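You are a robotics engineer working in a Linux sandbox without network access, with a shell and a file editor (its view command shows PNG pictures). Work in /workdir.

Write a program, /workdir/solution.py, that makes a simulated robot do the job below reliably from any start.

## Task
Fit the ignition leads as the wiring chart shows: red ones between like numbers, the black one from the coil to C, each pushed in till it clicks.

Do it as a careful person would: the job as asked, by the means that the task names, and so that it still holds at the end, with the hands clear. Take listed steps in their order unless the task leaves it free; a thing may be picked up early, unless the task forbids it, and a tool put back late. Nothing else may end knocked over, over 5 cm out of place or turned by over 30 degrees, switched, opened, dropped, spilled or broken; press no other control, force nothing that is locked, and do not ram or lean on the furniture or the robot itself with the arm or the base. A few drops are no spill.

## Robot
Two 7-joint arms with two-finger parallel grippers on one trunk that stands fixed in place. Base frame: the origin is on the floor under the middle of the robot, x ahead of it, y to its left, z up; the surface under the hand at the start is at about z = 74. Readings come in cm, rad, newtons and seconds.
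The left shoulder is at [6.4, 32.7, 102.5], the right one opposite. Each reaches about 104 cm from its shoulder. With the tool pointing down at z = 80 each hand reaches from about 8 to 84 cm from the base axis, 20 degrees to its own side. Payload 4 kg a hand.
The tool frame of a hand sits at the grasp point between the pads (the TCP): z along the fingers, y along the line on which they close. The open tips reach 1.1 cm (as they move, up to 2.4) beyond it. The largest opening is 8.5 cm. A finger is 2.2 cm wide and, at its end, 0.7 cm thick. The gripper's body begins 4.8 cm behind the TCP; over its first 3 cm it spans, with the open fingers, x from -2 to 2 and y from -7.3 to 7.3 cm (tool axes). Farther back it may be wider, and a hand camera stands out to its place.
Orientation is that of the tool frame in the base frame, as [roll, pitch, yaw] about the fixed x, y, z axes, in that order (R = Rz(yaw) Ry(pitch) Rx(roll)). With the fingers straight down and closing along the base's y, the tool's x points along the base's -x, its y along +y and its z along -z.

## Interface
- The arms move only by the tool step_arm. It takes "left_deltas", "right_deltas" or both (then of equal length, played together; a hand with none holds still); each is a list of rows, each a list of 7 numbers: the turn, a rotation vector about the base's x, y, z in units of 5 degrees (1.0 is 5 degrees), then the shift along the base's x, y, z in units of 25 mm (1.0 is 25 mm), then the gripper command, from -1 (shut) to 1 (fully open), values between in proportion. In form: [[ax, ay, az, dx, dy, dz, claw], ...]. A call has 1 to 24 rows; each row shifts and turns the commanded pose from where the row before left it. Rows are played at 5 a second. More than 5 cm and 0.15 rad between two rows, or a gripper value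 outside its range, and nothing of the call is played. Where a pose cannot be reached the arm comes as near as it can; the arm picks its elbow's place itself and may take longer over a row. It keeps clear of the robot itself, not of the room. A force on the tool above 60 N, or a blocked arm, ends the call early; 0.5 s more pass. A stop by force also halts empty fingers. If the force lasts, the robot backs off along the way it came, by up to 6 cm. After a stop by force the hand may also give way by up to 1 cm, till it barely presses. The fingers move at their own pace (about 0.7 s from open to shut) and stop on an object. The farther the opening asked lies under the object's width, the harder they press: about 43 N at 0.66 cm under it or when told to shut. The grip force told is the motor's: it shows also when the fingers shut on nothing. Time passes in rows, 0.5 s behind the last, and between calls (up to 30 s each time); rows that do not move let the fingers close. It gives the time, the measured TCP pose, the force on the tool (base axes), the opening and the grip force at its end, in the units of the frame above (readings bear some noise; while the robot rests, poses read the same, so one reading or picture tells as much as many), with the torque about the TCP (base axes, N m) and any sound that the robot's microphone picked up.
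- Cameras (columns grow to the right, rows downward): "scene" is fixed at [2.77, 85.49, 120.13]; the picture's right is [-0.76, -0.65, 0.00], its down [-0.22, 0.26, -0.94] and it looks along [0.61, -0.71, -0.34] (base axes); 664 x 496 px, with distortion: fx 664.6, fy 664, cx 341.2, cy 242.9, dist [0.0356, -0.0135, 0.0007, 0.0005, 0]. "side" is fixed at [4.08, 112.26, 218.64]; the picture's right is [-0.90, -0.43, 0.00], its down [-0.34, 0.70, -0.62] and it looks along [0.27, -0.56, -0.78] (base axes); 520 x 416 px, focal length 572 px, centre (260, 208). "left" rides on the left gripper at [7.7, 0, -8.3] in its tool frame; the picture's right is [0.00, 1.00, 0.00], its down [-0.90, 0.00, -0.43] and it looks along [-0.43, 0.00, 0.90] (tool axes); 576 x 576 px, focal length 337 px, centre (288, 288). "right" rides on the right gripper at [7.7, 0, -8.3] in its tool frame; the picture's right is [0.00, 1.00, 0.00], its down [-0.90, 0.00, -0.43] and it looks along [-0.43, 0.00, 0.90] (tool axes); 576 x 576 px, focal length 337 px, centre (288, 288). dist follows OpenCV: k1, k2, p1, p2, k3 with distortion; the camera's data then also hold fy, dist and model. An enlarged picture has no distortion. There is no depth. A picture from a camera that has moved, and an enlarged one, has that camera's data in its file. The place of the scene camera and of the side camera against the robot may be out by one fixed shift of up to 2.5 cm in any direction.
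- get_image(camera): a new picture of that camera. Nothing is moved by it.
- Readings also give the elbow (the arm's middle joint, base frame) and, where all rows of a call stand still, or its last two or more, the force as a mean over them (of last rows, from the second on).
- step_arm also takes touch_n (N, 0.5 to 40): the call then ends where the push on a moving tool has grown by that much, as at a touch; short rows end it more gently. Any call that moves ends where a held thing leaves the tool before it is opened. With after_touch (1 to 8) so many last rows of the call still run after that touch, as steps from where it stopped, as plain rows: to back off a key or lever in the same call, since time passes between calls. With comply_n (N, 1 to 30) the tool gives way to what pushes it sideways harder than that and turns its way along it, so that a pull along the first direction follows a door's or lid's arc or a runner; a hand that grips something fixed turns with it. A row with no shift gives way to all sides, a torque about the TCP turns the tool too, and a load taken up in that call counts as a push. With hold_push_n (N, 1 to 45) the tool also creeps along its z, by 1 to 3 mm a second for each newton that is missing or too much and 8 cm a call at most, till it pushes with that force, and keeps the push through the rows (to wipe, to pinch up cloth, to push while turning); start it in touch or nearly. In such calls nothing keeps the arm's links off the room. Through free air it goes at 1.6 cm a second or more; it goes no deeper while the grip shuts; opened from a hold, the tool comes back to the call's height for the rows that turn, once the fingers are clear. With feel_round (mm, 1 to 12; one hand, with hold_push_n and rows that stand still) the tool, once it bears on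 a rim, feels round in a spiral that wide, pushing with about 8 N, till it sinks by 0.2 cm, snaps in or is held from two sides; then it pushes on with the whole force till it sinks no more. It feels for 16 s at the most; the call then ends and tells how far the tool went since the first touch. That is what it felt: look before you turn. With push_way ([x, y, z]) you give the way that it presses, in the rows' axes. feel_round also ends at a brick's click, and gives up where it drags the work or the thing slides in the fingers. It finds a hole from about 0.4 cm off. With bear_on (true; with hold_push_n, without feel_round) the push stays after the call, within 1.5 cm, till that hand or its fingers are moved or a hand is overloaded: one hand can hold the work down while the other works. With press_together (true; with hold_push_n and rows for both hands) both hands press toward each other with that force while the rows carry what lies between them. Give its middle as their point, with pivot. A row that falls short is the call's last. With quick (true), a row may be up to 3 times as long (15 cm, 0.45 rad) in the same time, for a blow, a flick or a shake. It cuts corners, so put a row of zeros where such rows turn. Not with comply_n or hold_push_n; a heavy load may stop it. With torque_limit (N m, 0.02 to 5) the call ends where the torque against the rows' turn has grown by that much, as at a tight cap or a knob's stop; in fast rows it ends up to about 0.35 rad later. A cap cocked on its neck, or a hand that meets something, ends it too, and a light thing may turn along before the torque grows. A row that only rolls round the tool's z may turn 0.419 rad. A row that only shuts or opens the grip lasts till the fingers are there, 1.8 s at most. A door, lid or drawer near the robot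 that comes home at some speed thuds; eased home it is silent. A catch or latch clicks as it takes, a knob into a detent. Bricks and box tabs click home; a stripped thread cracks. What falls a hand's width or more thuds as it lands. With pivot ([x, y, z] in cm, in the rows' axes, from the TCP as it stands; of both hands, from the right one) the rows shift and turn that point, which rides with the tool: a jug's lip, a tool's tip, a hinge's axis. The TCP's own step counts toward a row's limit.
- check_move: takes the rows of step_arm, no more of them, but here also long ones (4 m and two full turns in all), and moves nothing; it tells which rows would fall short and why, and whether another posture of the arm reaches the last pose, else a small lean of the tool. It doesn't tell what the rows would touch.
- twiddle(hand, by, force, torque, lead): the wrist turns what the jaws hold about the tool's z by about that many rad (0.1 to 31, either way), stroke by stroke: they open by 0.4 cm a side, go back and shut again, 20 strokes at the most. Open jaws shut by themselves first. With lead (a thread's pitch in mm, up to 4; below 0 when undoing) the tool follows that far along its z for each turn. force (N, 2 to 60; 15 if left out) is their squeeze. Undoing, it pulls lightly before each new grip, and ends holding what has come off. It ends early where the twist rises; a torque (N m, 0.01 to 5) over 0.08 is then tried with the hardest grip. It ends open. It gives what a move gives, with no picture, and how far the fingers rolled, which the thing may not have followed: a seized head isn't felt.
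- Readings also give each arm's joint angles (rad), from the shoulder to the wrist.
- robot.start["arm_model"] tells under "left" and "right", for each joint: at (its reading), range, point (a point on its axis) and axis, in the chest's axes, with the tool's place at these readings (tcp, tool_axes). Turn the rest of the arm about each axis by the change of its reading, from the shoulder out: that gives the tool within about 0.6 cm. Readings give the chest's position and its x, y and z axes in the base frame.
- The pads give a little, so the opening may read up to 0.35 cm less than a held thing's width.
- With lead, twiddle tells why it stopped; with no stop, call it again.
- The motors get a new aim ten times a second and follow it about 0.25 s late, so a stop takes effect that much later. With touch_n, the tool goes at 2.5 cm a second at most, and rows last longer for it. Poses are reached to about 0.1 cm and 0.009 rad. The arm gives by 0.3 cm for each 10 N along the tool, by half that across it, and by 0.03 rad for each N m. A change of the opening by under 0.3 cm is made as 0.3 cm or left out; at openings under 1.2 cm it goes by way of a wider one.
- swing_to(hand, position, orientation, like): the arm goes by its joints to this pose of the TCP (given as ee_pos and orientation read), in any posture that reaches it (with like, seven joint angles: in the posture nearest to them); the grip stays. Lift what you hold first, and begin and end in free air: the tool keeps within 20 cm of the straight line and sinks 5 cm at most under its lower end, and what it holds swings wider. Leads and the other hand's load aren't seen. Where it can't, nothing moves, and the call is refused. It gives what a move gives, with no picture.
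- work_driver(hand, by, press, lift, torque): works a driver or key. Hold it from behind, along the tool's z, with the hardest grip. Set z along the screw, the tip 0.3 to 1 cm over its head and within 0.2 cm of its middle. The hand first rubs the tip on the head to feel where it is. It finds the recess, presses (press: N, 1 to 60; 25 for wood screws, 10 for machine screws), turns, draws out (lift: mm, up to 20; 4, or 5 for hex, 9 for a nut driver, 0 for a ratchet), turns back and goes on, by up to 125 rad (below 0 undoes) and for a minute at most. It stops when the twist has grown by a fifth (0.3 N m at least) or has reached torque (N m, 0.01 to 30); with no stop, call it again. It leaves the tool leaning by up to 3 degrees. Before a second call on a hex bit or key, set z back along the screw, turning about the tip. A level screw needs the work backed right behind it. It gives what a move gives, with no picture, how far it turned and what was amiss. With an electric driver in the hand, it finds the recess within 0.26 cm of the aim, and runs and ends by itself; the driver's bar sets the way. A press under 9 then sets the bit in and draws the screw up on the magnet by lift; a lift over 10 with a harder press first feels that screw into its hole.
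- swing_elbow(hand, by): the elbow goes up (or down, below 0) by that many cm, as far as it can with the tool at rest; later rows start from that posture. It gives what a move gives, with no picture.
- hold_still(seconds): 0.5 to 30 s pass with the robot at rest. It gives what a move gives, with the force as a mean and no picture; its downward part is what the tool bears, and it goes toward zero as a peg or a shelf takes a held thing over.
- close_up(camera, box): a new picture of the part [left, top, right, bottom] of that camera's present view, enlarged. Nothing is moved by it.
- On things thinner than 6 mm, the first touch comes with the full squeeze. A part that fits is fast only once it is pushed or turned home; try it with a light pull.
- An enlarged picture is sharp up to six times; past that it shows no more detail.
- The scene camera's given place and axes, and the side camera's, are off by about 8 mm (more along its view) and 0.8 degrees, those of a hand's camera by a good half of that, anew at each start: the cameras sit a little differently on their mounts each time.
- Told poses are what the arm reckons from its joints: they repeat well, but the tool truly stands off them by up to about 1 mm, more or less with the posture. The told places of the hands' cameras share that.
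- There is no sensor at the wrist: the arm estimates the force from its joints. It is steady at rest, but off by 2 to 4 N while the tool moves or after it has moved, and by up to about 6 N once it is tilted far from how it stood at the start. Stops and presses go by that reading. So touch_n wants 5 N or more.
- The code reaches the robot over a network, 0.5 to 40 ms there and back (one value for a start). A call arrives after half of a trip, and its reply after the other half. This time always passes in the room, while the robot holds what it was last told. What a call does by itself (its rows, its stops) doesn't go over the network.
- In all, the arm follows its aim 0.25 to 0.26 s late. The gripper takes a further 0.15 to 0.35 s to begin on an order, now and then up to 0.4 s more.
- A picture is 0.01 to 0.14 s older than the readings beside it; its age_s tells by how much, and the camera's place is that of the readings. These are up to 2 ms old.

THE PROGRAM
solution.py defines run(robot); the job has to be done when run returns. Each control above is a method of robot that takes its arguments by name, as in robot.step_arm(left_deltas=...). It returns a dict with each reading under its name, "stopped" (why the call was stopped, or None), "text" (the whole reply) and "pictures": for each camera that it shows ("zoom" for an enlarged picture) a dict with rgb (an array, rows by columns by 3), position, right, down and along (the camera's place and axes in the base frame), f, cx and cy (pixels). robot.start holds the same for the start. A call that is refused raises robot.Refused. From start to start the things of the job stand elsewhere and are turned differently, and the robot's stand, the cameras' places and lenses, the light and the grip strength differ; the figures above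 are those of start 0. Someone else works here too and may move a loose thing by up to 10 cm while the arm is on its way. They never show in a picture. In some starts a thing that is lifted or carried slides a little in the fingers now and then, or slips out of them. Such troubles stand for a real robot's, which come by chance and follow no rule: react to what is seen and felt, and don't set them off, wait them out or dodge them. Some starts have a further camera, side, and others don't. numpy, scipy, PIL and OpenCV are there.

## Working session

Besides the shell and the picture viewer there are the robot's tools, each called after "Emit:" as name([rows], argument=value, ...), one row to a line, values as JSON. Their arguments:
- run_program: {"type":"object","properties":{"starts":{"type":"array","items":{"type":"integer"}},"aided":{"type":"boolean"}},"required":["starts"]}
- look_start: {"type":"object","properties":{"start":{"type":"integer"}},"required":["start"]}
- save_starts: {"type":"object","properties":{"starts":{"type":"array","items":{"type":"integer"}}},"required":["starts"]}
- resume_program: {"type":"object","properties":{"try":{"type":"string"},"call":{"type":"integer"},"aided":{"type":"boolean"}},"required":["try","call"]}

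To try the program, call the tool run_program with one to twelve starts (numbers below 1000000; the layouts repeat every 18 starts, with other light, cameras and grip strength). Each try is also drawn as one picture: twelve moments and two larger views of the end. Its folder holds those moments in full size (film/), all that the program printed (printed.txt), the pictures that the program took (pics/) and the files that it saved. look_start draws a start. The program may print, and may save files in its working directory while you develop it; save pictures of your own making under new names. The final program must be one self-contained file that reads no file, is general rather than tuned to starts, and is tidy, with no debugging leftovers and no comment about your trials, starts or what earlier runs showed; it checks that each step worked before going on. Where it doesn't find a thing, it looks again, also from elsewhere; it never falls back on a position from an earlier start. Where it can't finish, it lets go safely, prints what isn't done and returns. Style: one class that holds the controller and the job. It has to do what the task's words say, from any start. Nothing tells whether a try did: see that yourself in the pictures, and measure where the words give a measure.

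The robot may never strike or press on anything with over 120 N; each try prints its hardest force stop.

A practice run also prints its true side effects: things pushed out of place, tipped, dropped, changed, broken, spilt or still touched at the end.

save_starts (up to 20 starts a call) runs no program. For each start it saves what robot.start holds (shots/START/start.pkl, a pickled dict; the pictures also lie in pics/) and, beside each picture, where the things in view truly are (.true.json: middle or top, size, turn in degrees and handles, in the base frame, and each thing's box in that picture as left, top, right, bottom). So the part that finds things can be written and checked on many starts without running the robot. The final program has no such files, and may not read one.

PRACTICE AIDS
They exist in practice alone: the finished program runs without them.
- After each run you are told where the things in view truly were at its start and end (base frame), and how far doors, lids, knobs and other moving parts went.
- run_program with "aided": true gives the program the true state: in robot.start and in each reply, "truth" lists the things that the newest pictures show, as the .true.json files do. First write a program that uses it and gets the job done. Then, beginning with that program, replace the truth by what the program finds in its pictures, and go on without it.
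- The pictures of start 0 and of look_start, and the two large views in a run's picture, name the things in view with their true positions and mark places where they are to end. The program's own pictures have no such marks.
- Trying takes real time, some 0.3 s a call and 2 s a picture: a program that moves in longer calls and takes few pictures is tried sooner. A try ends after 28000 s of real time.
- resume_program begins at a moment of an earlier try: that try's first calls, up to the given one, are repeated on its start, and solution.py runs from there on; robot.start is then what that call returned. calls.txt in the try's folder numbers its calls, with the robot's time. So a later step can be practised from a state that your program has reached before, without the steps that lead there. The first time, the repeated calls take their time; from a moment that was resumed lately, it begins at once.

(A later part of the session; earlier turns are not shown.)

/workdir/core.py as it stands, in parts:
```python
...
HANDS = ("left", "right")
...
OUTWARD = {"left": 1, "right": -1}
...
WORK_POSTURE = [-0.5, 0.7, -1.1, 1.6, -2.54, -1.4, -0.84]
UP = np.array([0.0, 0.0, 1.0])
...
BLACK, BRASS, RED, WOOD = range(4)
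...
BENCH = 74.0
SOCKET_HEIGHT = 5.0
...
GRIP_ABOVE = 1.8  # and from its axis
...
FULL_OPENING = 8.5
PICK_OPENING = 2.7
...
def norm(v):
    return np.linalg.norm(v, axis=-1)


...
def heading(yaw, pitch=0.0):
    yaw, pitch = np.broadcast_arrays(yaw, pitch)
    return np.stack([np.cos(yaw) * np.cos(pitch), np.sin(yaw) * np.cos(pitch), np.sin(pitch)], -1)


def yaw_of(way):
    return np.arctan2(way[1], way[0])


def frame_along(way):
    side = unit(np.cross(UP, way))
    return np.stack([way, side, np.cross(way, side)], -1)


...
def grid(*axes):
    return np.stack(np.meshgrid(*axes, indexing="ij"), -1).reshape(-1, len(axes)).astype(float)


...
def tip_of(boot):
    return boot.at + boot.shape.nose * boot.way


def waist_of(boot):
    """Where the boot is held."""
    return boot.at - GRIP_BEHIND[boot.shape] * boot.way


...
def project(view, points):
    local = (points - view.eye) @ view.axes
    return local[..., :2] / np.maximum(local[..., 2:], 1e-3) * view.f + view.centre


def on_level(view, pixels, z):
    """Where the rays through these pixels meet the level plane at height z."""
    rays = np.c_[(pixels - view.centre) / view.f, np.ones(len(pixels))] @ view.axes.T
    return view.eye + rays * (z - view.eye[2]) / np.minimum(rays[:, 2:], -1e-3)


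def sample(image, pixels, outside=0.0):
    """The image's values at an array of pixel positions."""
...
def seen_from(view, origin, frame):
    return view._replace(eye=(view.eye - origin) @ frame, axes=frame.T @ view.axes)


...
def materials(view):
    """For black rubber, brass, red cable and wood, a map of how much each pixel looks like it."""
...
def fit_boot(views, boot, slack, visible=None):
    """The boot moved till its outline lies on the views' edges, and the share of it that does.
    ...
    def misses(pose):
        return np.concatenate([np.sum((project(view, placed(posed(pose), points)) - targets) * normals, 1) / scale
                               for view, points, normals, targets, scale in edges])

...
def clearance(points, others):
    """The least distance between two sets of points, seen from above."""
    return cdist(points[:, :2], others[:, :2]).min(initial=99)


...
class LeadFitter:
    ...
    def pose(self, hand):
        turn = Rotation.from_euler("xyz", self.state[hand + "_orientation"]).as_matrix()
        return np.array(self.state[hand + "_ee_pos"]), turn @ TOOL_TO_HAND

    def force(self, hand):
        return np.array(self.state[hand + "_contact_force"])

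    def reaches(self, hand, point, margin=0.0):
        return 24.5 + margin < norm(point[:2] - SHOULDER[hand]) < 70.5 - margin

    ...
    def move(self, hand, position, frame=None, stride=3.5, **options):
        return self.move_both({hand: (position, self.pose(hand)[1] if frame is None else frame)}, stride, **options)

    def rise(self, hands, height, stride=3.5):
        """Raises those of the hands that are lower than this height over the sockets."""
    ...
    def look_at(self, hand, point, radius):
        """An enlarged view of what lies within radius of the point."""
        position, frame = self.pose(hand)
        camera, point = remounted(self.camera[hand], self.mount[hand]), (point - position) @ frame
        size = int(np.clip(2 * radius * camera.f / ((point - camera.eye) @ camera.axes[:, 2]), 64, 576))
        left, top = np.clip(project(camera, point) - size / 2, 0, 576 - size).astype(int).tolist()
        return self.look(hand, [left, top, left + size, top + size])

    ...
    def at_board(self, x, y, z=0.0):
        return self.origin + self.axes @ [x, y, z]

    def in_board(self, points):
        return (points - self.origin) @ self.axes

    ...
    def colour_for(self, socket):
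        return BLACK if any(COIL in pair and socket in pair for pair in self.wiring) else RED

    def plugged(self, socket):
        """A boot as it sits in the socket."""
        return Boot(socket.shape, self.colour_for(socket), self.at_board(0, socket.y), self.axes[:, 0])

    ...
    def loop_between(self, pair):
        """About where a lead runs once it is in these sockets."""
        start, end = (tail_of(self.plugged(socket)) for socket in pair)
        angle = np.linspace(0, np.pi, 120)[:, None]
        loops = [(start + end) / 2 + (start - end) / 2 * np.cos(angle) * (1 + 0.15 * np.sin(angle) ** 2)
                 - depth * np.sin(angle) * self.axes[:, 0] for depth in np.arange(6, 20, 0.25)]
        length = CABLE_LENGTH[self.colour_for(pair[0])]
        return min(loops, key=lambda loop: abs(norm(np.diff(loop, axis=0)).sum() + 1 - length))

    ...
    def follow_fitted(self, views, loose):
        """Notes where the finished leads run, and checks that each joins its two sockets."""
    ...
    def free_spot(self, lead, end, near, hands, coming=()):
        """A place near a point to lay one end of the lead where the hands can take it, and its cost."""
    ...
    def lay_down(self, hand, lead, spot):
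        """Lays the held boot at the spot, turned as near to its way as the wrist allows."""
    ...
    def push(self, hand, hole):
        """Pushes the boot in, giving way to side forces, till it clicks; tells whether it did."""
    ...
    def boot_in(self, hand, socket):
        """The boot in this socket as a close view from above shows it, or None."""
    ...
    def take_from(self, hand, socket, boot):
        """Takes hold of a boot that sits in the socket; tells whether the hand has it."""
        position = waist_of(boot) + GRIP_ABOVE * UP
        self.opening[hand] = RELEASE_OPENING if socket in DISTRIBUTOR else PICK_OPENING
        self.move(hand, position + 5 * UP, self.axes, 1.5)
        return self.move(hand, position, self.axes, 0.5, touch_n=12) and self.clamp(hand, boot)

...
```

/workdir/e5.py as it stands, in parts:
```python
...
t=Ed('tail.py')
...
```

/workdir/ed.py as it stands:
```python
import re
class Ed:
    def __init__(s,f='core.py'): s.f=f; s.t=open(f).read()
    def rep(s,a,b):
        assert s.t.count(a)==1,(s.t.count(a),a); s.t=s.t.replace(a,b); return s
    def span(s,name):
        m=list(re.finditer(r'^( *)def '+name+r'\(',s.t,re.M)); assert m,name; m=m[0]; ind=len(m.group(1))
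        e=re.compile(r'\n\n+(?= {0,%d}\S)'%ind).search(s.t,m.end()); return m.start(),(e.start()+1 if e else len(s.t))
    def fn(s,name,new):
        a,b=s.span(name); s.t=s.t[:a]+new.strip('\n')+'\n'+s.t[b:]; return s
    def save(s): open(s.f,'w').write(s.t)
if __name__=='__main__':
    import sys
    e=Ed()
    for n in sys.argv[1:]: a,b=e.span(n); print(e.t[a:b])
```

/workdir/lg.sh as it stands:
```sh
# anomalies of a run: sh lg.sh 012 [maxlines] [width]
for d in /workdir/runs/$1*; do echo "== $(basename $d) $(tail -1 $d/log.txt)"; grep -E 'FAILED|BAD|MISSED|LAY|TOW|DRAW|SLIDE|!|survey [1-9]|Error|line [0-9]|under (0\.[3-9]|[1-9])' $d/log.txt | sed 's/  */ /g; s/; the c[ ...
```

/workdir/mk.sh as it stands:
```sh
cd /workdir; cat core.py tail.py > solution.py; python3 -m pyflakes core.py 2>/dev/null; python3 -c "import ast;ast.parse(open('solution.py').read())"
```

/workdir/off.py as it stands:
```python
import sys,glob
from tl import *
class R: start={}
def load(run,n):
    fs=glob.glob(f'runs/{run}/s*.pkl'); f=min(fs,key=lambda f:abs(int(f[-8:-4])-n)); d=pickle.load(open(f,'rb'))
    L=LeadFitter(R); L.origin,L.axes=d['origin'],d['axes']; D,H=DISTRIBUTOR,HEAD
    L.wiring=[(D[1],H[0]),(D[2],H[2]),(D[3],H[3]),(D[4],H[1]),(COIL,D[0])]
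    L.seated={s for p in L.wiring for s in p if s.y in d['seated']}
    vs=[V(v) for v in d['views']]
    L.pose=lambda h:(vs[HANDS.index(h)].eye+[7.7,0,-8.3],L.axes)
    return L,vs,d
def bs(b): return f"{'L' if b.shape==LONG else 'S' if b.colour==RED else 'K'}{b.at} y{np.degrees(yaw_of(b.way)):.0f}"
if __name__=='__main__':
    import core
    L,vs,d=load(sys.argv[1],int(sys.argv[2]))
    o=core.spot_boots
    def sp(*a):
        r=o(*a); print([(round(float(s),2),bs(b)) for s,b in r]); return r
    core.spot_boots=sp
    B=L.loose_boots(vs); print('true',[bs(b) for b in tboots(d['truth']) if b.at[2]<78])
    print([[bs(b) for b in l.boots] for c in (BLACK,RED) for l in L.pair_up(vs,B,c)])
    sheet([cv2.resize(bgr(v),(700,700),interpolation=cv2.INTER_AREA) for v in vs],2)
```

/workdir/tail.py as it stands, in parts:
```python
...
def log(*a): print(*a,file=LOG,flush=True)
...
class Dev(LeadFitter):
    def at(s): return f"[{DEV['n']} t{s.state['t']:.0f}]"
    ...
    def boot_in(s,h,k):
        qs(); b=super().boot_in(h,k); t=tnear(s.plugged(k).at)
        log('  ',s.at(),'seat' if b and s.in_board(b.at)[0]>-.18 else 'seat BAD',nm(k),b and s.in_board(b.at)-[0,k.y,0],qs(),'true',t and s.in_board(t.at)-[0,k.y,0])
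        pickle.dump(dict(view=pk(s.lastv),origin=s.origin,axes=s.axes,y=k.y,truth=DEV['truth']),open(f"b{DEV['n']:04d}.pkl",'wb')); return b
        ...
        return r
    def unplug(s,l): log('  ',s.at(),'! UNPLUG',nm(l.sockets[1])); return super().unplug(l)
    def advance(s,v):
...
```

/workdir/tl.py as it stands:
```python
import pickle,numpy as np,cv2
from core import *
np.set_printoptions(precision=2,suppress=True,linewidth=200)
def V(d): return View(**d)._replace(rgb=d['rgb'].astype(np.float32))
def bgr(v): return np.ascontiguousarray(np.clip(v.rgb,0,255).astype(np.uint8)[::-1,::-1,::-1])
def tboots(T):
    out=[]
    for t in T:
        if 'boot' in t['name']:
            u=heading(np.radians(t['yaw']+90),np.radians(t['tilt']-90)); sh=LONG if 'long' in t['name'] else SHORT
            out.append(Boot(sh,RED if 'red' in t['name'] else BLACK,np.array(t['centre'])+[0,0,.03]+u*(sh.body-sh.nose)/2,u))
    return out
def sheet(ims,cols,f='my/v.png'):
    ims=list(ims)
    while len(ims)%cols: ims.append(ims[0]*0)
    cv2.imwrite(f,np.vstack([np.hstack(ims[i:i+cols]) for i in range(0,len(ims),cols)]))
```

View /workdir/my/v.png

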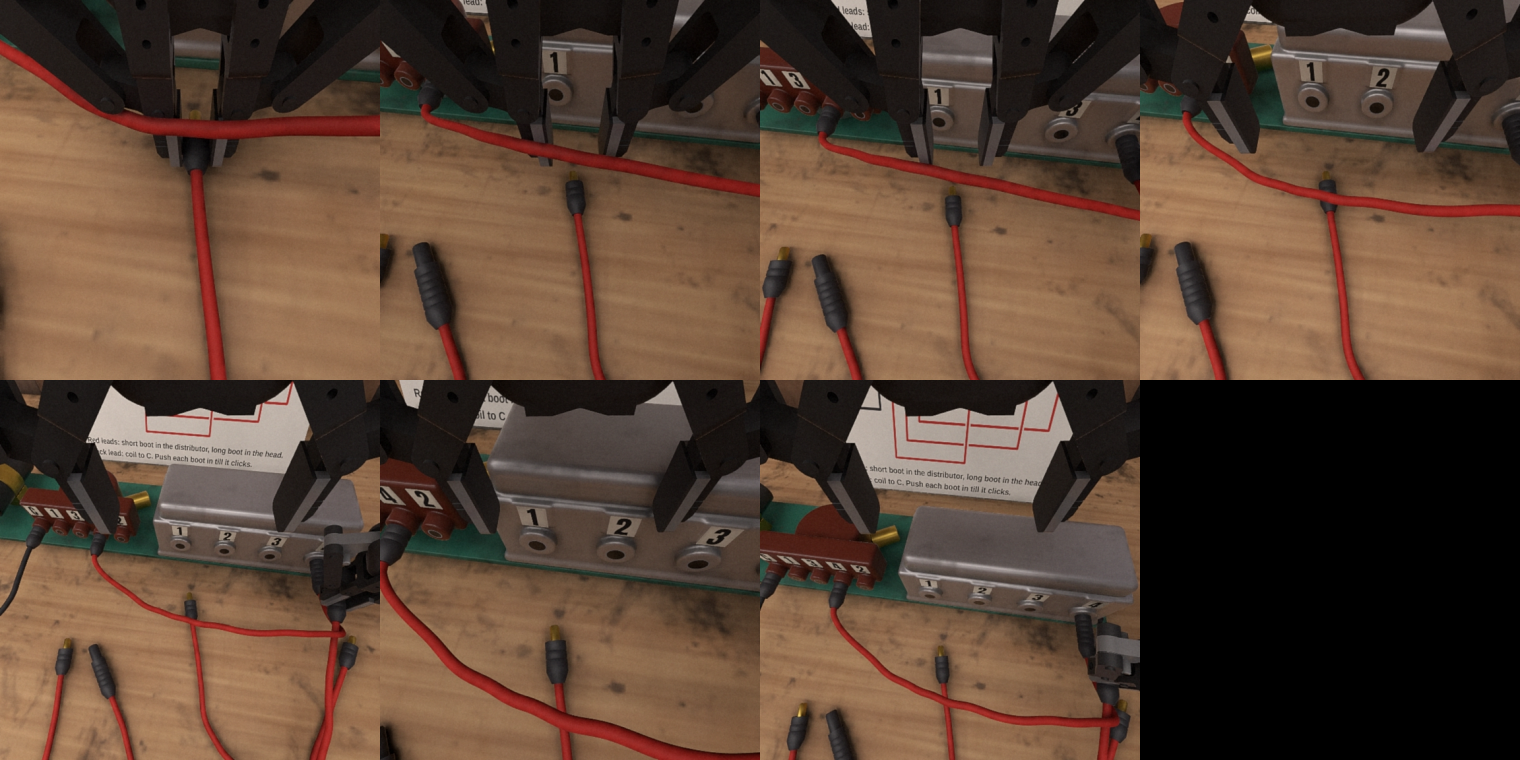

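```bash
cd /workdir && python3 - <<'E'
from ed import Ed
e=Ed()
e.rep('''def lead_along(cable, boots, sockets):''','''def hanging(views, cable, colour):
    """The path in space of a cable between two sockets, with the sag that suits all the views."""
    pixels = project(cable.view, cable.path)
    dip = np.sin(np.linspace(0, np.pi, len(pixels)))[:, None] ** 2
    sags = np.arange(-4, SOCKET_HEIGHT, 0.25)
    paths = np.array([on_level(cable.view, pixels, BENCH + SOCKET_HEIGHT - sag * dip) for sag in sags])
    support = sum(sample(materials(view)[colour], project(view, paths)).mean(1) for view in views)
    return paths[np.argmax(support - 0.01 * abs(sags - 2))]


def lead_along(cable, boots, sockets):''')
e.rep('''            if cable.cost < 20:
                heights = BENCH + 0.4 + 4.6 * np.cos(np.linspace(0, np.pi, len(cable.path)))[:, None] ** 2
                self.fitted_paths.append(on_level(cable.view, project(cable.view, cable.path), heights))
            else:
''','''            if cable.cost < 20:
                self.fitted_paths.append(hanging(views, cable, self.colour_for(pair[0])))
            else:
''')
e.rep('''        """Plays the rows, and notes clicks and boots that have left the fingers."""''','''        """Plays the rows; notes clicks, boots that have left the fingers and hands among fitted cables."""''')
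e.rep('''            if self.state["stopped"] or "out of reach" in self.state["text"]:
                break
''','''            if self.state["stopped"] or "out of reach" in self.state["text"]:
                break
        for hand in rows:
            position = self.pose(hand)[0]
            if any(position[2] < self.origin[2] and clearance(position[None], path) < 5 for path in self.fitted_paths):
                self.wary.add(hand)
''')
e.rep('''        if any(clearance(position[None], path) < 3 for path in self.fitted_paths):
            self.wary.add(hand)
''','')
e.fn('grip_pose','''
    def grip_pose(self, boot):
        """The hand's pose round a lying boot; one that points backward is taken the other way round."""
        way = boot.way if boot.way[0] > -0.2 else -boot.way
        pitch = np.arcsin(way[2])
        frame = frame_along(heading(yaw_of(way), np.clip(pitch - np.clip(pitch, -0.12, 0.08), -0.35, 0.3)))
        return waist_of(boot) + GRIP_ABOVE * frame[:, 2], frame
''')
e.rep('''[position + along * frame[:, 0] for along in (-5''','''[position + along * heading(yaw_of(frame[:, 0])) for along in (-5''')
e.fn('draw_clear','''
    def cover_of(self, hand, cables):
        """How far ahead of the grasp a cable first crosses the held boot, or None.

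        A cable that hides the backs of the pads runs behind the fingers, and only seems to cross it.
        """
        boot = self.held[hand]
        position, frame = self.pose(hand)
        view = seen_from(self.look_at(hand, position + frame @ waist_of(boot), 7), position, frame)
        red = materials(view)[RED]
        front = np.linspace(waist_of(boot), tip_of(boot) - 0.4 * boot.way, 16)
        pads = [grid([-1.1], [side], np.arange(-2.2, 1.5, 0.1)) for side in (-1.1, 1.1)]
        if not all(sample(red, project(view, pad)).max() > 0.9 for pad in pads):
            cables = np.r_[cables, position + front[sample(red, project(view, front)) > 0.9] @ frame.T]
        along, across, _ = ((cables - position) @ frame_along(heading(yaw_of(frame @ boot.way)))).T
        return min(along[(abs(across) < 1) & (along > -0.5) & (along < abs(tip_of(boot)[0]) + 1)], default=None)

    def draw_clear(self, hand, cables):
        """Draws the held boot back along the bench from under other cables; tells whether it is free."""
        boot = self.held[hand]
        for _ in range(2):
            cover = self.cover_of(hand, cables)
            if cover is None:
                return True
            position, frame = self.pose(hand)
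            way = heading(yaw_of(frame @ boot.way))
            goal = position - (abs(tip_of(boot)[0]) + 1.2 - cover) * way + 0.2 * UP
            if not self.move(hand, goal, frame, 1, touch_n=10):
                self.move(hand, self.pose(hand)[0] + 0.8 * way, frame, 0.4)
            if hand not in self.held:
                return False
            cables = np.empty((0, 3))
        return self.cover_of(hand, cables) is None
''')
e.rep('''        self.misses.append(lead.boots[end].at)
        self.let_go(hand, PICK_OPENING)
''','''        self.misses.append(lead.boots[end].at)
        self.let_go(hand, PICK_OPENING, waist_of(lead.boots[end]))
''')
e.rep('''frame, 1, touch_n=7)
        self.let_go(hand, PICK_OPENING)
''','''frame, 1, touch_n=7)
        self.let_go(hand, PICK_OPENING, position)
''')
e.fn('let_go','''
    def let_go(self, hand, opening, came_from=None):
        """Opens the fingers and takes the hand up, first easing off toward where it came from."""
        self.held.pop(hand, None)
        self.set_opening(hand, opening)
        position, frame = self.pose(hand)
        position = position + 3 * frame[:, 2]
        self.move(hand, position, stride=1)
        if hand in self.wary:
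            if came_from is not None:
                self.move(hand, position + np.clip(came_from - position, -3, 3) * [1, 1, 0], stride=1, touch_n=12)
            self.come_free(hand)
        self.rise([hand], 11)

    def come_free(self, hand):
        """Takes the hand up from among fitted cables. One that clings to a pad drops off as they open."""
        x, y, z = self.in_board(self.pose(hand)[0])
        for spot in (x, x, min(x + 6, -1), x - 4):
            self.move(hand, self.at_board(spot, y, max(z, 5.5)), stride=1, touch_n=15)
            self.set_opening(hand, FULL_OPENING if self.opening[hand] < FULL_OPENING else RELEASE_OPENING)
            if self.move(hand, self.at_board(spot, y, 17), stride=1, touch_n=10):
                break
        self.wary.discard(hand)
''')
e.rep('''        for hand in list(self.wary):
            self.let_go(hand, PICK_OPENING)
''','''        for hand in list(self.wary):
            self.come_free(hand)
''')
e.rep('''stride=1, touch_n=12)
        self.let_go(hand, PICK_OPENING)

    def check_grip''','''stride=1, touch_n=12)
        self.let_go(hand, LAY_OPENING)

    def check_grip''')
e.rep('''RELEASE_OPENING = 2.05
''','''LAY_OPENING = 4.2
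RELEASE_OPENING = 2.05
''')
e.rep('''        best, lowest = boot, np.inf
''','''        bridges = [path for path in self.fitted_paths if clearance(path, lead.path) < 0.6]
        best, lowest = boot, np.inf
''')
e.rep('''            if effort < lowest and all(self.reaches(hand, at, 2.5) for hand in hands):
''','''            if effort < lowest and all(self.reaches(hand, at, 2.5) for hand in hands):
                effort += 15 * sum(clearance(np.linspace(boot.at, at), path) < 0.6 for path in bridges)
''')
e.rep('''        for end in ends:
            if hands[end] in self.held:
                self.lay_down(hands[end], lead, self.free_spot(lead, end, self.pose(hands[end])[0], [hands[end]])[0])
''','''        for end in ends:
            if hands[end] in self.held:
                self.lay_down(hands[end], lead, self.free_spot(lead, end, lead.boots[end].at, [hands[end]])[0])
''')
e.fn('check_seat','''
    def check_seat(self, hand, socket):
        """Tells whether the socket's boot was found home; one that stands out or is hidden is pushed in."""
        boot = self.boot_in(hand, socket)
        allowed = 0.35 if socket in self.firm else 0.14
        home, clicked = boot is not None and -self.in_board(boot.at)[0] < allowed, False
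        if not home and (boot or socket in self.seated):
            if self.take_from(hand, socket, boot or self.plugged(socket)):
                clicked = self.push(hand, self.at_board(0, socket.y))
                home = boot is None and not clicked
                self.firm.add(socket)
            self.let_go(hand, RELEASE_OPENING)
        if home or clicked:
            self.seated.add(socket)
        return home
''')
e.rep('''        self.proven = set()  # those in which it was seen to be home at the end
''','''        self.firm = set()  # those in which it was pushed once more, as far as it goes
        self.proven = set()  # those in which it was seen to be home at the end
''')
e.rep('''        for hand in HANDS:
            self.state = self.robot.swing_to(hand=hand, position=[42, 32 * OUTWARD[hand], BENCH + 36],
                                             orientation=[np.pi, 0, np.pi], like=WORK_POSTURE)
''','''        for hand in HANDS:
            self.take_up_posture(hand)
''')
e.rep('''    def set_opening(self, hand, width):''','''    def take_up_posture(self, hand):
        """Swings the arm into the posture in which it reaches the whole bench."""
        for x, y, height in ((42, 32, 36), (48, 40, 42), (38, 44, 36), (50, 28, 46)):
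            with suppress(self.robot.Refused):
                self.state = self.robot.swing_to(hand=hand, position=[x, y * OUTWARD[hand], BENCH + height],
                                                 orientation=[np.pi, 0, np.pi], like=WORK_POSTURE)
                return
        raise RuntimeError(f"the {hand} arm found no way into its working posture")

    def set_opening(self, hand, width):''')
e.rep('''from itertools import''','''from contextlib import suppress
from itertools import''')
e.rep('''                fits = [fit_boot(views, boot._replace(at=start, way=heading(yaw_of(boot.way), pitch)), [1, 1, 1, 0.3, 0.3])
                        for start in (at, boot.at + UP) for pitch in (-0.4, 0, 0.4)]
''','''                fits = [fit_boot(views, boot._replace(at=start, way=way), [1, 1, 1, 0.3, 0.3])
                        for start in (at, boot.at + UP) for way in heading(yaw_of(boot.way), [-0.4, 0, 0.4])]
''')
e.rep('''                ready = len(self.held) == 2 or all(norm((self.pose(hand)[0] - goals[hand][0])[:2]) < 6 for hand in self.held)
''','''                arrived = all(norm((self.pose(hand)[0] - goals[hand][0])[:2]) < 6 for hand in self.held)
                ready = len(self.held) == 2 or arrived
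''')
e.save()
E
cat > t_hang.py <<'E'
from off import *
import core
ims=[]
for run,n in (('021_start103',208),('021_start104',204),('021_start103',548),('021_start104',747)):
    L,vs,d=load(run,n); L.follow_fitted(vs,[])
    print([ (np.round((p.min(0)+p.max(0))/2,1),round(p[:,2].min(),1)) for p in L.fitted_paths]); print([(t['centre'],t.get('size')) for t in d['truth'] if t['name'].endswith('lead') and t['centre'][2]>75.5])
    for v in vs:
        im=bgr(v).copy()
        for p in L.fitted_paths: cv2.polylines(im,[np.round(project(v,p)).astype(np.int32)],False,(0,255,0),1)
        c=project(v,L.at_board(-10,-16,-2)).astype(int); c=np.clip(c,[350,200],[800,950]); ims.append(im[c[1]-150:c[1]+150,c[0]-350:c[0]+350][::-1,::-1])
sheet(ims,2)
E
python3 t_hang.py
```

```text
[(array([41.1, -1.8, 78.5]), np.float64(78.0)), (array([40. , 26.8, 78.5]), np.float64(78.0))]
[([39.4, 27.1, 78.2], None), ([39.6, -1.8, 77.8], None)]
[(array([45.3, -7.1, 78. ]), np.float64(77.0)), (array([45. , 17. , 78.6]), np.float64(78.3))]
[([44.4, 17.1, 78.1], None), ([43.8, -7.3, 77.6], None)]
[(array([38.6, 10. , 78. ]), np.float64(77.0)), (array([41. ,  2.7, 78. ]), np.float64(77.0)), (array([41. , -1.7, 78.2]), np.float64(77.5)), (array([38.3,  2.7, 78.4]), np.float64(77.8)), (array([40. , 26.9, 78.4]), np.float64(77.8))]
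[([39.4, 27.2, 78.1], None), ([37.4, 10.5, 77.5], None), ([39.3, 1.8, 77.4], None), ([39.5, -1.4, 77.7], None), ([37.1, 2.8, 78.0], None)]
[(array([43.9,  0.1, 77.5]), np.float64(76.0)), (array([45.8, -7.2, 78.1]), np.float64(77.2)), (array([45. , 17.1, 78.5]), np.float64(78.0))]
[([44.4, 17.3, 78.0], None), ([43.9, -6.1, 77.6], None), ([43.0, -0.7, 76.6], None)]
```

View /workdir/my/v.png

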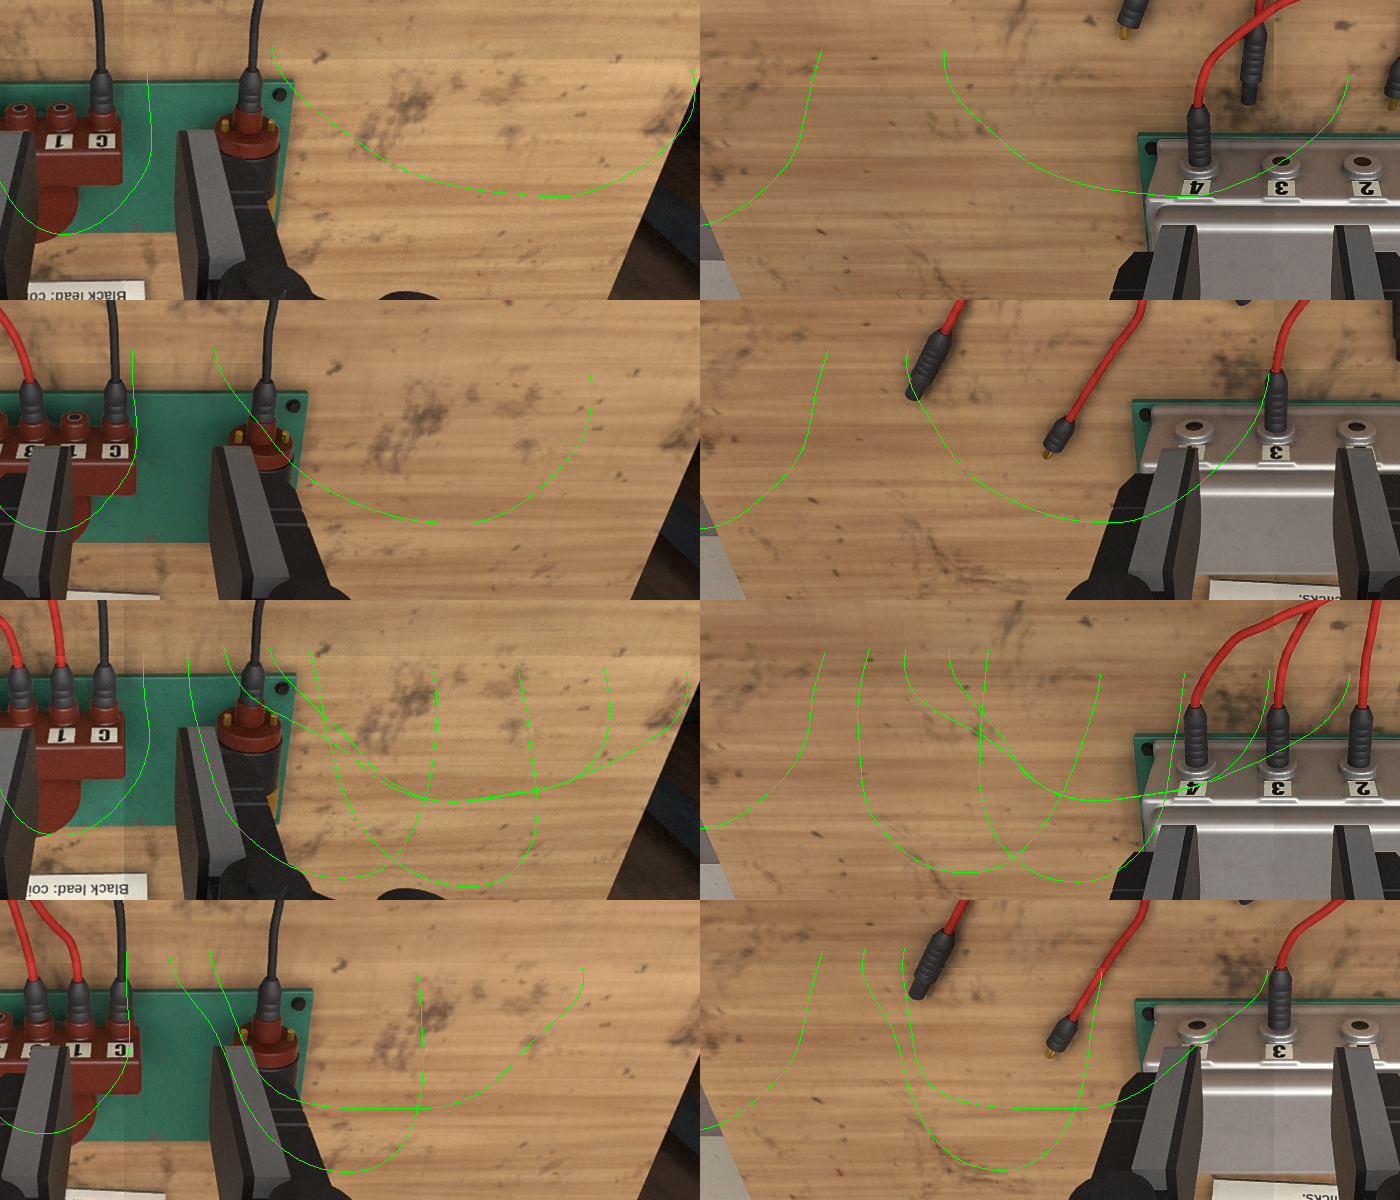

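```bash
cd /workdir && grep -n "def bgr" tl.py; sed -i 's/im=bgr(v).copy()/im=bgr(v)[::-1,::-1].copy()/' t_hang.py && python3 t_hang.py >/dev/null
```

```text
5:def bgr(v): return np.ascontiguousarray(np.clip(v.rgb,0,255).astype(np.uint8)[::-1,::-1,::-1])
```

View /workdir/my/v.png

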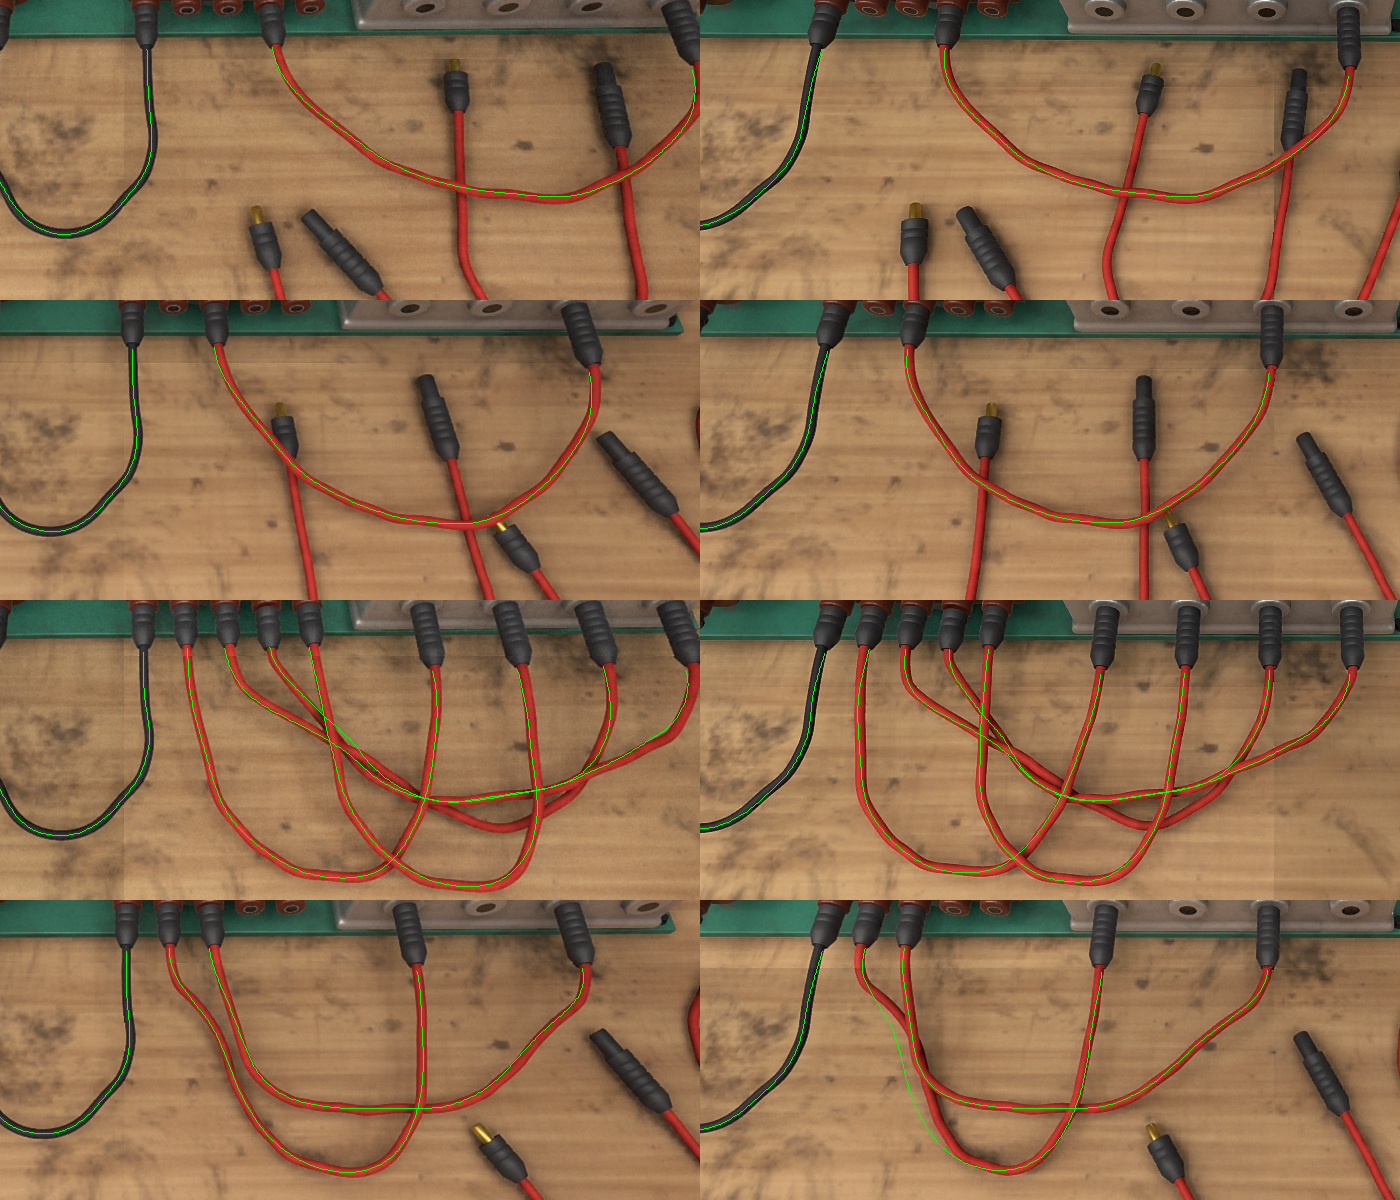

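```bash
cd /workdir && cat > t_loop.py <<'E'
from off import *
import os
if not os.path.exists('loops.pkl'):
    out=[]
    for f in sorted(glob.glob('runs/01[234]*/s*.pkl'))[::2]:
        try:
            L,vs,d=load(f.split('/')[1],int(f[-8:-4]))
        except Exception as e: continue
        prs=[p for p in L.wiring if L.seated.issuperset(p)]
        if not 0<len(prs)<4: continue
        L.follow_fitted(vs,[])
        for p,path in zip(prs,L.fitted_paths): out.append((L.wiring.index(p),L.in_board(path)))
    pickle.dump(out,open('loops.pkl','wb'))
out=pickle.load(open('loops.pkl','rb')); L,vs,d=load('021_start103',208)
ims=[]
for k,p in enumerate(L.wiring):
    im=np.full((260,440,3),255,np.uint8); m=(p[0].y+p[1].y)/2
    f=lambda P:np.round(np.c_[220-(P[:,1]-m)*11,-P[:,0]*11]).astype(np.int32)
    for j,P in out:
        if j==k: cv2.polylines(im,[f(P)],False,(0,0,255),1)
    cv2.polylines(im,[f(L.in_board(L.loop_between(p)))],False,(255,0,0),2); ims.append(im)
sheet(ims,3)
E
python3 t_loop.py
```

```text
(no output)
```

View /workdir/my/v.png

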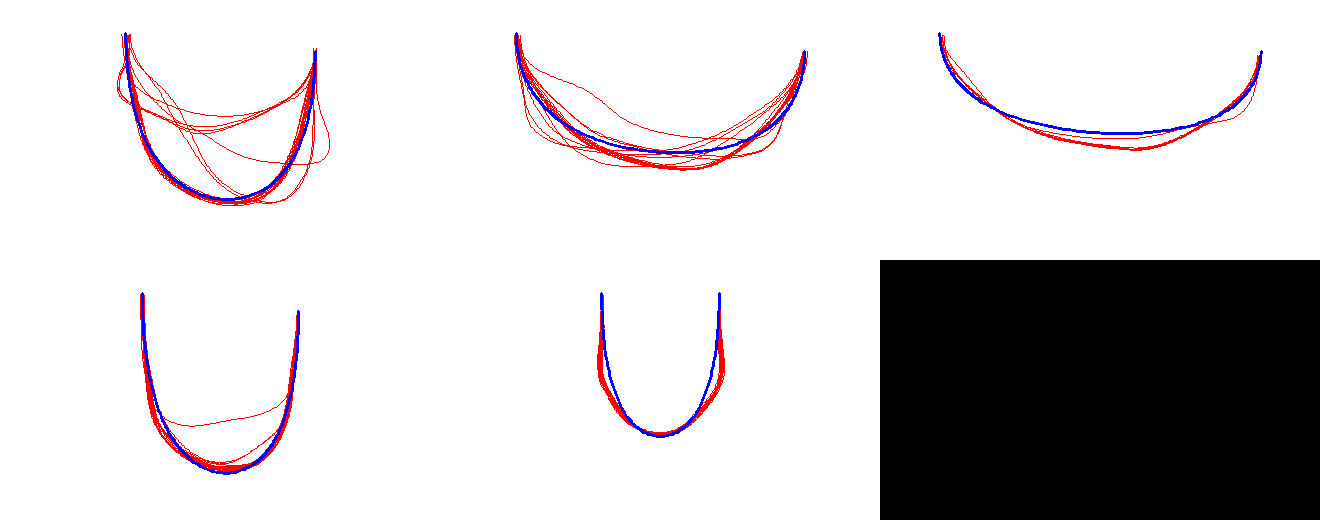

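```bash
cd /workdir && python3 - <<'E'
from ed import Ed
e=Ed()
e.rep('''        loops = [(start + end) / 2 + (start - end) / 2 * np.cos(angle) * (1 + 0.15 * np.sin(angle) ** 2)
''','''        bulge = (20 - norm(start - end)) / 24
        loops = [(start + end) / 2 + (start - end) / 2 * np.cos(angle) * (1 + bulge * np.sin(angle) ** 2)
''')
e.rep(".sum() + 1 - length))",".sum() + 0.6 - length))")
e.save()
t=Ed('tail.py')
t.rep("    def unplug(s,l):","    def come_free(s,h): log('  ',s.at(),'FREE',h,s.in_board(s.pose(h)[0]),s.force(h)); return super().come_free(h)\n    def unplug(s,l):")
t.rep("s.in_board(b.at)[0]>-.18","s.in_board(b.at)[0]>-.14")
t.save()
E
sed -i 's/|LAY|/|LAY|FREE|/' lg.sh; sh mk.sh
```

```text
(no output)
```

Emit:
run_program(starts=[103,104,109,110,111,112], aided=true)

```text
start 103: the program ran to its end; ended at 498 s after 471 calls; force stops 0; side effects: none; picture: runs/024_start103/film.png
truly, at the start (base frame, cm): coil lead middle [26.8, 43.5, 74.4]; short black lead boot middle [37.6, 44.8, 74.8], turned -114.0 degrees; short black lead boot middle [33.0, 34.6, 74.8], turned -114.0 degrees; plug lead middle [27.6, 17.4, 74.4]; short red lead boot middle [40.5, 17.1, 74.8], turned -116.0 degrees; long red lead boot middle [35.2, 7.2, 74.8], turned -116.0 degrees; plug lead middle [33.0, -5.4, 74.4]; short red lead boot middle [45.1, -1.6, 74.8], turned -98.0 degrees; long red lead boot middle [43.5, -12.7, 74.8], turned -97.0 degrees; plug lead middle [26.2, -5.8, 74.6]; short red lead boot middle [38.9, -6.3, 74.8], turned -117.0 degrees; long red lead boot middle [33.7, -16.2, 74.8], turned -117.0 degrees; plug lead middle [26.6, -21.7, 74.4]; short red lead boot middle [39.5, -21.5, 74.8], turned -113.0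 degrees; long red lead boot middle [34.6, -31.6, 74.8], turned -113.0 degrees
truly, at the end (base frame, cm): coil lead middle [39.4, 27.2, 78.2]; short black lead boot middle [48.6, 32.5, 79.0], turned -90.0 degrees; short black lead boot middle [48.6, 21.8, 79.0], turned -91.0 degrees; plug lead middle [37.4, 10.4, 77.5]; short red lead boot middle [48.6, 18.8, 79.0], turned -89.0 degrees; long red lead boot middle [48.2, 1.5, 79.0], turned -90.0 degrees; plug lead middle [39.7, 1.6, 77.1]; short red lead boot middle [48.6, 15.8, 79.0], turned -88.0 degrees; long red lead boot middle [48.2, -10.5, 79.0], turned -91.0 degrees; plug lead middle [39.9, -2.1, 77.7]; short red lead boot middle [48.6, 12.8, 78.9], turned -92.0 degrees; long red lead boot middle [48.1, -16.4, 79.0], turned -91.0 degrees; plug lead middle [37.1, 2.6, 78.0]; short red lead boot middle [48.6, 9.8, 79.0], turned -89.0 degrees; long red lead boot middle [48.2, -4.5, 79.0], turned -90.0 degrees; wiring chart middle [80.4, 4.3, 87.3], turned -90.0 degrees

start 104: the program ran to its end; ended at 565 s after 520 calls; force stops 0; side effects: none; picture: runs/024_start104/film.png
truly, at the start (base frame, cm): coil lead middle [38.5, 33.0, 74.4]; short black lead boot middle [48.3, 37.4, 74.8], turned -97.0 degrees; short black lead boot middle [47.0, 26.3, 74.8], turned -97.0 degrees; plug lead middle [29.8, 7.4, 74.5]; short red lead boot middle [42.9, 6.8, 74.8], turned -116.0 degrees; long red lead boot middle [37.1, -2.8, 74.8], turned -115.0 degrees; plug lead middle [35.9, -6.1, 74.4]; short red lead boot middle [47.1, 0.3, 74.8], turned -85.0 degrees; long red lead boot middle [47.7, -10.9, 74.8], turned -85.0 degrees; plug lead middle [30.7, -24.3, 74.4]; short red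 lead boot middle [38.6, -14.1, 74.8], turned -62.0 degrees; long red lead boot middle [43.4, -24.3, 74.8], turned -62.0 degrees; plug lead middle [45.4, -36.2, 74.4]; short red lead boot middle [58.1, -38.2, 74.8], turned -124.0 degrees; long red lead boot middle [51.6, -47.3, 74.8], turned -124.0 degrees
truly, at the end (base frame, cm): coil lead middle [44.4, 17.2, 78.1]; short black lead boot middle [53.6, 22.5, 79.0], turned -90.0 degrees; short black lead boot middle [53.6, 11.9, 79.0], turned -91.0 degrees; plug lead middle [42.5, 0.3, 76.9]; short red lead boot middle [53.6, 8.8, 79.0], turned -91.0 degrees; long red lead boot middle [53.2, -8.5, 79.0], turned -90.0 degrees; plug lead middle [44.6, -11.6, 77.5]; short red lead boot middle [53.6, 2.8, 79.0], turned -88.0 degrees; long red lead boot middle [53.2, -26.4, 79.0], turned -91.0 degrees; plug lead middle [43.7, -7.2, 77.8]; short red lead boot middle [53.6, 5.8, 79.0], turned -88.0 degrees; long red lead boot middle [53.2, -20.4, 79.0], turned -91.0 degrees; plug lead middle [42.0, -7.2, 78.1]; short red lead boot middle [53.6, -0.2, 79.0], turned -89.0 degrees; long red lead boot middle [53.1, -14.5, 79.0], turned -90.0 degrees; wiring chart middle [84.4, -5.9, 87.3], turned -94.0 degrees

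start 109: the program ran to its end; ended at 574 s after 537 calls; force stops 0; side effects: none; picture: runs/024_start109/film.png
truly, at the start (base frame, cm): coil lead middle [27.3, 27.0, 74.4]; short black lead boot middle [37.1, 31.5, 74.8], turned -97.0 degrees; short black lead boot middle [35.8, 20.4, 74.8], turned -97.0 degrees; plug lead middle [26.5, 20.9, 74.6]; short red lead boot middle [38.1, 26.3, 74.8], turned -89.0 degrees; long red lead boot middle [37.9, 15.7, 74.8], turned -88.0 degrees; plug lead middle [28.0, 8.3, 74.4]; short red lead boot middle [40.9, 9.7, 74.8], turned -108.0 degrees; long red lead boot middle [36.9, -0.8, 74.8], turned -108.0 degrees; plug lead middle [28.3, -8.9, 74.4]; short red lead boot middle [41.0, -6.7, 74.8], turned -105.0 degrees; long red lead boot middle [37.8, -17.4, 74.8], turned -104.0 degrees; plug lead middle [41.7, -33.1, 74.4]; short red lead boot middle [52.8, -26.6, 74.8], turned -84.0 degrees; long red lead boot middle [53.6, -37.8, 74.8], turned -84.0 degrees
truly, at the end (base frame, cm): coil lead middle [39.4, 27.2, 78.1]; short black lead boot middle [48.6, 32.5, 79.0], turned -91.0 degrees; short black lead boot middle [48.6, 21.8, 79.0], turned -90.0 degrees; plug lead middle [37.5, 11.4, 77.3]; short red lead boot middle [48.6, 18.8, 79.0], turned -91.0 degrees; long red lead boot middle [48.2, 1.5, 79.0], turned -91.0 degrees; plug lead middle [39.5, -1.4, 77.5]; short red lead boot middle [48.6, 12.7, 79.0], turned -88.0 degrees; long red lead boot middle [48.2, -16.4, 79.0], turned -92.0 degrees; plug lead middle [38.2, -0.3, 77.2]; short red lead boot middle [48.6, 9.7, 79.0], turned -88.0 degrees; long red lead boot middle [48.2, -4.5, 79.0], turned -89.0 degrees; plug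 lead middle [38.6, 2.7, 78.4]; short red lead boot middle [48.6, 15.7, 79.0], turned -88.0 degrees; long red lead boot middle [48.2, -10.5, 79.0], turned -90.0 degrees; wiring chart middle [79.6, -1.8, 87.3], turned -90.0 degrees

start 110: the program ran to its end; ended at 494 s after 466 calls; force stops 0; side effects: none; picture: runs/024_start110/film.png
truly, at the start (base frame, cm): coil lead middle [29.4, 31.7, 74.4]; short black lead boot middle [40.2, 31.9, 74.8], turned -120.0 degrees; short black lead boot middle [34.6, 22.2, 74.8], turned -120.0 degrees; plug lead middle [31.5, 0.5, 74.4]; short red lead boot middle [42.7, 6.9, 74.8], turned -85.0 degrees; long red lead boot middle [43.3, -4.3, 74.8], turned -85.0 degrees; plug lead middle [34.2, -2.6, 74.6]; short red lead boot middle [46.5, 1.5, 74.8], turned -95.0 degrees; long red lead boot middle [44.6, -9.6, 74.8], turned -95.0 degrees; plug lead middle [32.3, -15.9, 74.4]; short red lead boot middle [45.1, -17.8, 74.8], turned -123.0 degrees; long red lead boot middle [38.5, -27.0, 74.8], turned -123.0 degrees; plug lead middle [41.9, -42.9, 74.4]; short red lead boot middle [51.1, -33.8, 74.8], turned -70.0 degrees; long red lead boot middle [54.5, -44.4, 74.8], turned -70.0 degrees
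truly, at the end (base frame, cm): coil lead middle [44.4, 17.2, 78.0]; short black lead boot middle [53.6, 22.5, 79.0], turned -90.0 degrees; short black lead boot middle [53.6, 11.8, 79.0], turned -91.0 degrees; plug lead middle [42.5, 0.5, 77.1]; short red lead boot middle [53.6, 8.8, 79.0], turned -91.0 degrees; long red lead boot middle [53.2, -8.5, 79.0], turned -90.0 degrees; plug lead middle [42.2, -7.2, 77.2]; short red lead boot middle [53.6, -0.2, 79.0], turned -89.0 degrees; long red lead boot middle [53.2, -14.5, 79.0], turned -90.0 degrees; plug lead middle [43.7, -7.2, 78.0]; short red lead boot middle [53.6, 5.8, 79.0], turned -89.0 degrees; long red lead boot middle [53.2, -20.4, 79.0], turned -91.0 degrees; plug lead middle [44.5, -11.8, 78.6]; short red lead boot middle [53.6, 2.8, 79.0], turned -87.0 degrees; long red lead boot middle [53.2, -26.4, 79.0], turned -91.0 degrees; wiring chart middle [81.7, -6.7, 87.3], turned -91.0 degrees

start 111: the program ran to its end; ended at 643 s after 617 calls; force stops 0; side effects: none; picture: runs/024_start111/film.png
truly, at the start (base frame, cm): coil lead middle [52.3, 34.7, 74.4]; short black lead boot middle [63.1, 35.2, 74.8], turned -118.0 degrees; short black lead boot middle [57.8, 25.3, 74.8], turned -118.0 degrees; plug lead middle [40.4, 13.2, 74.6]; short red lead boot middle [53.0, 16.7, 74.8], turned -99.0 degrees; long red lead boot middle [50.2, 4.7, 74.9], turned -102.0 degrees; plug lead middle [46.9, 5.4, 74.4]; short red lead boot middle [59.7, 7.3, 74.8], turned -106.0 degrees; long red lead boot middle [56.1, -3.4, 74.8], turned -106.0 degrees; plug lead middle [45.5, -19.3, 74.4]; short red lead boot middle [58.1, -16.6, 74.8], turned -103.0 degrees; long red lead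 boot middle [55.2, -27.4, 74.8], turned -103.0 degrees; plug lead middle [50.3, -41.8, 74.4]; short red lead boot middle [60.5, -33.9, 74.8], turned -77.0 degrees; long red lead boot middle [62.6, -45.0, 74.8], turned -77.0 degrees
truly, at the end (base frame, cm): coil lead middle [54.4, 17.2, 78.0]; short black lead boot middle [63.6, 22.5, 79.0], turned -90.0 degrees; short black lead boot middle [63.6, 11.8, 79.0], turned -91.0 degrees; plug lead middle [52.3, -7.2, 77.0]; short red lead boot middle [63.6, -0.2, 79.0], turned -90.0 degrees; long red lead boot middle [63.2, -14.5, 79.0], turned -90.0 degrees; plug lead middle [52.5, 0.5, 76.9]; short red lead boot middle [63.6, 8.8, 79.0], turned -90.0 degrees; long red lead boot middle [63.2, -8.5, 79.0], turned -90.0 degrees; plug lead middle [53.7, -7.1, 78.0]; short red lead boot middle [63.6, 5.8, 79.0], turned -89.0 degrees; long red lead boot middle [63.2, -20.4, 79.0], turned -91.0 degrees; plug lead middle [54.5, -11.7, 78.5]; short red lead boot middle [63.6, 2.8, 79.0], turned -88.0 degrees; long red lead boot middle [63.2, -26.4, 79.0], turned -91.0 degrees; wiring chart middle [94.0, -2.7, 87.3], turned -86.0 degrees

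start 112: the program ran to its end; ended at 495 s after 479 calls; force stops 0; side effects: none; picture: runs/024_start112/film.png
truly, at the start (base frame, cm): coil lead middle [33.8, 37.7, 74.4]; short black lead boot middle [42.6, 43.8, 74.8], turned -86.0 degrees; short black lead boot middle [43.3, 32.7, 74.8], turned -86.0 degrees; plug lead middle [26.4, 7.0, 74.5]; short red lead boot middle [34.7, 16.6, 74.8], turned -63.0 degrees; long red lead boot middle [38.0, 8.7, 74.9], turned -51.0 degrees; plug lead middle [37.2, 7.5, 74.4]; short red lead boot middle [49.9, 9.4, 74.8], turned -107.0 degrees; long red lead boot middle [46.4, -1.3, 74.8], turned -105.0 degrees; plug lead middle [37.4, -13.2, 74.4]; short red lead boot middle [49.0, -7.6, 74.8], turned -89.0 degrees; long red lead boot middle [48.8, -18.8, 74.8], turned -89.0 degrees; plug lead middle [41.0, -28.1, 74.4]; short red lead boot middle [53.9, -27.2, 74.8], turned -110.0 degrees; long red lead boot middle [49.6, -37.5, 74.8], turned -110.0 degrees
truly, at the end (base frame, cm): coil lead middle [44.4, 27.2, 78.0]; short black lead boot middle [53.6, 32.5, 79.0], turned -90.0 degrees; short black lead boot middle [53.6, 21.9, 79.0], turned -92.0 degrees; plug lead middle [42.4, 10.4, 77.3]; short red lead boot middle [53.6, 18.8, 79.0], turned -89.0 degrees; long red lead boot middle [53.2, 1.5, 79.0], turned -91.0 degrees; plug lead middle [42.3, 2.7, 76.8]; short red lead boot middle [53.6, 9.8, 79.0], turned -90.0 degrees; long red lead boot middle [53.2, -4.5, 79.0], turned -90.0 degrees; plug lead middle [43.7, 2.9, 77.9]; short red lead boot middle [53.6, 15.8, 79.0], turned -88.0 degrees; long red lead boot middle [53.2, -10.4, 79.0], turned -91.0 degrees; plug lead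 middle [44.5, -1.8, 78.4]; short red lead boot middle [53.6, 12.8, 79.0], turned -89.0 degrees; long red lead boot middle [53.2, -16.5, 79.0], turned -91.0 degrees; wiring chart middle [84.3, 5.8, 87.3], turned -85.0 degrees
```

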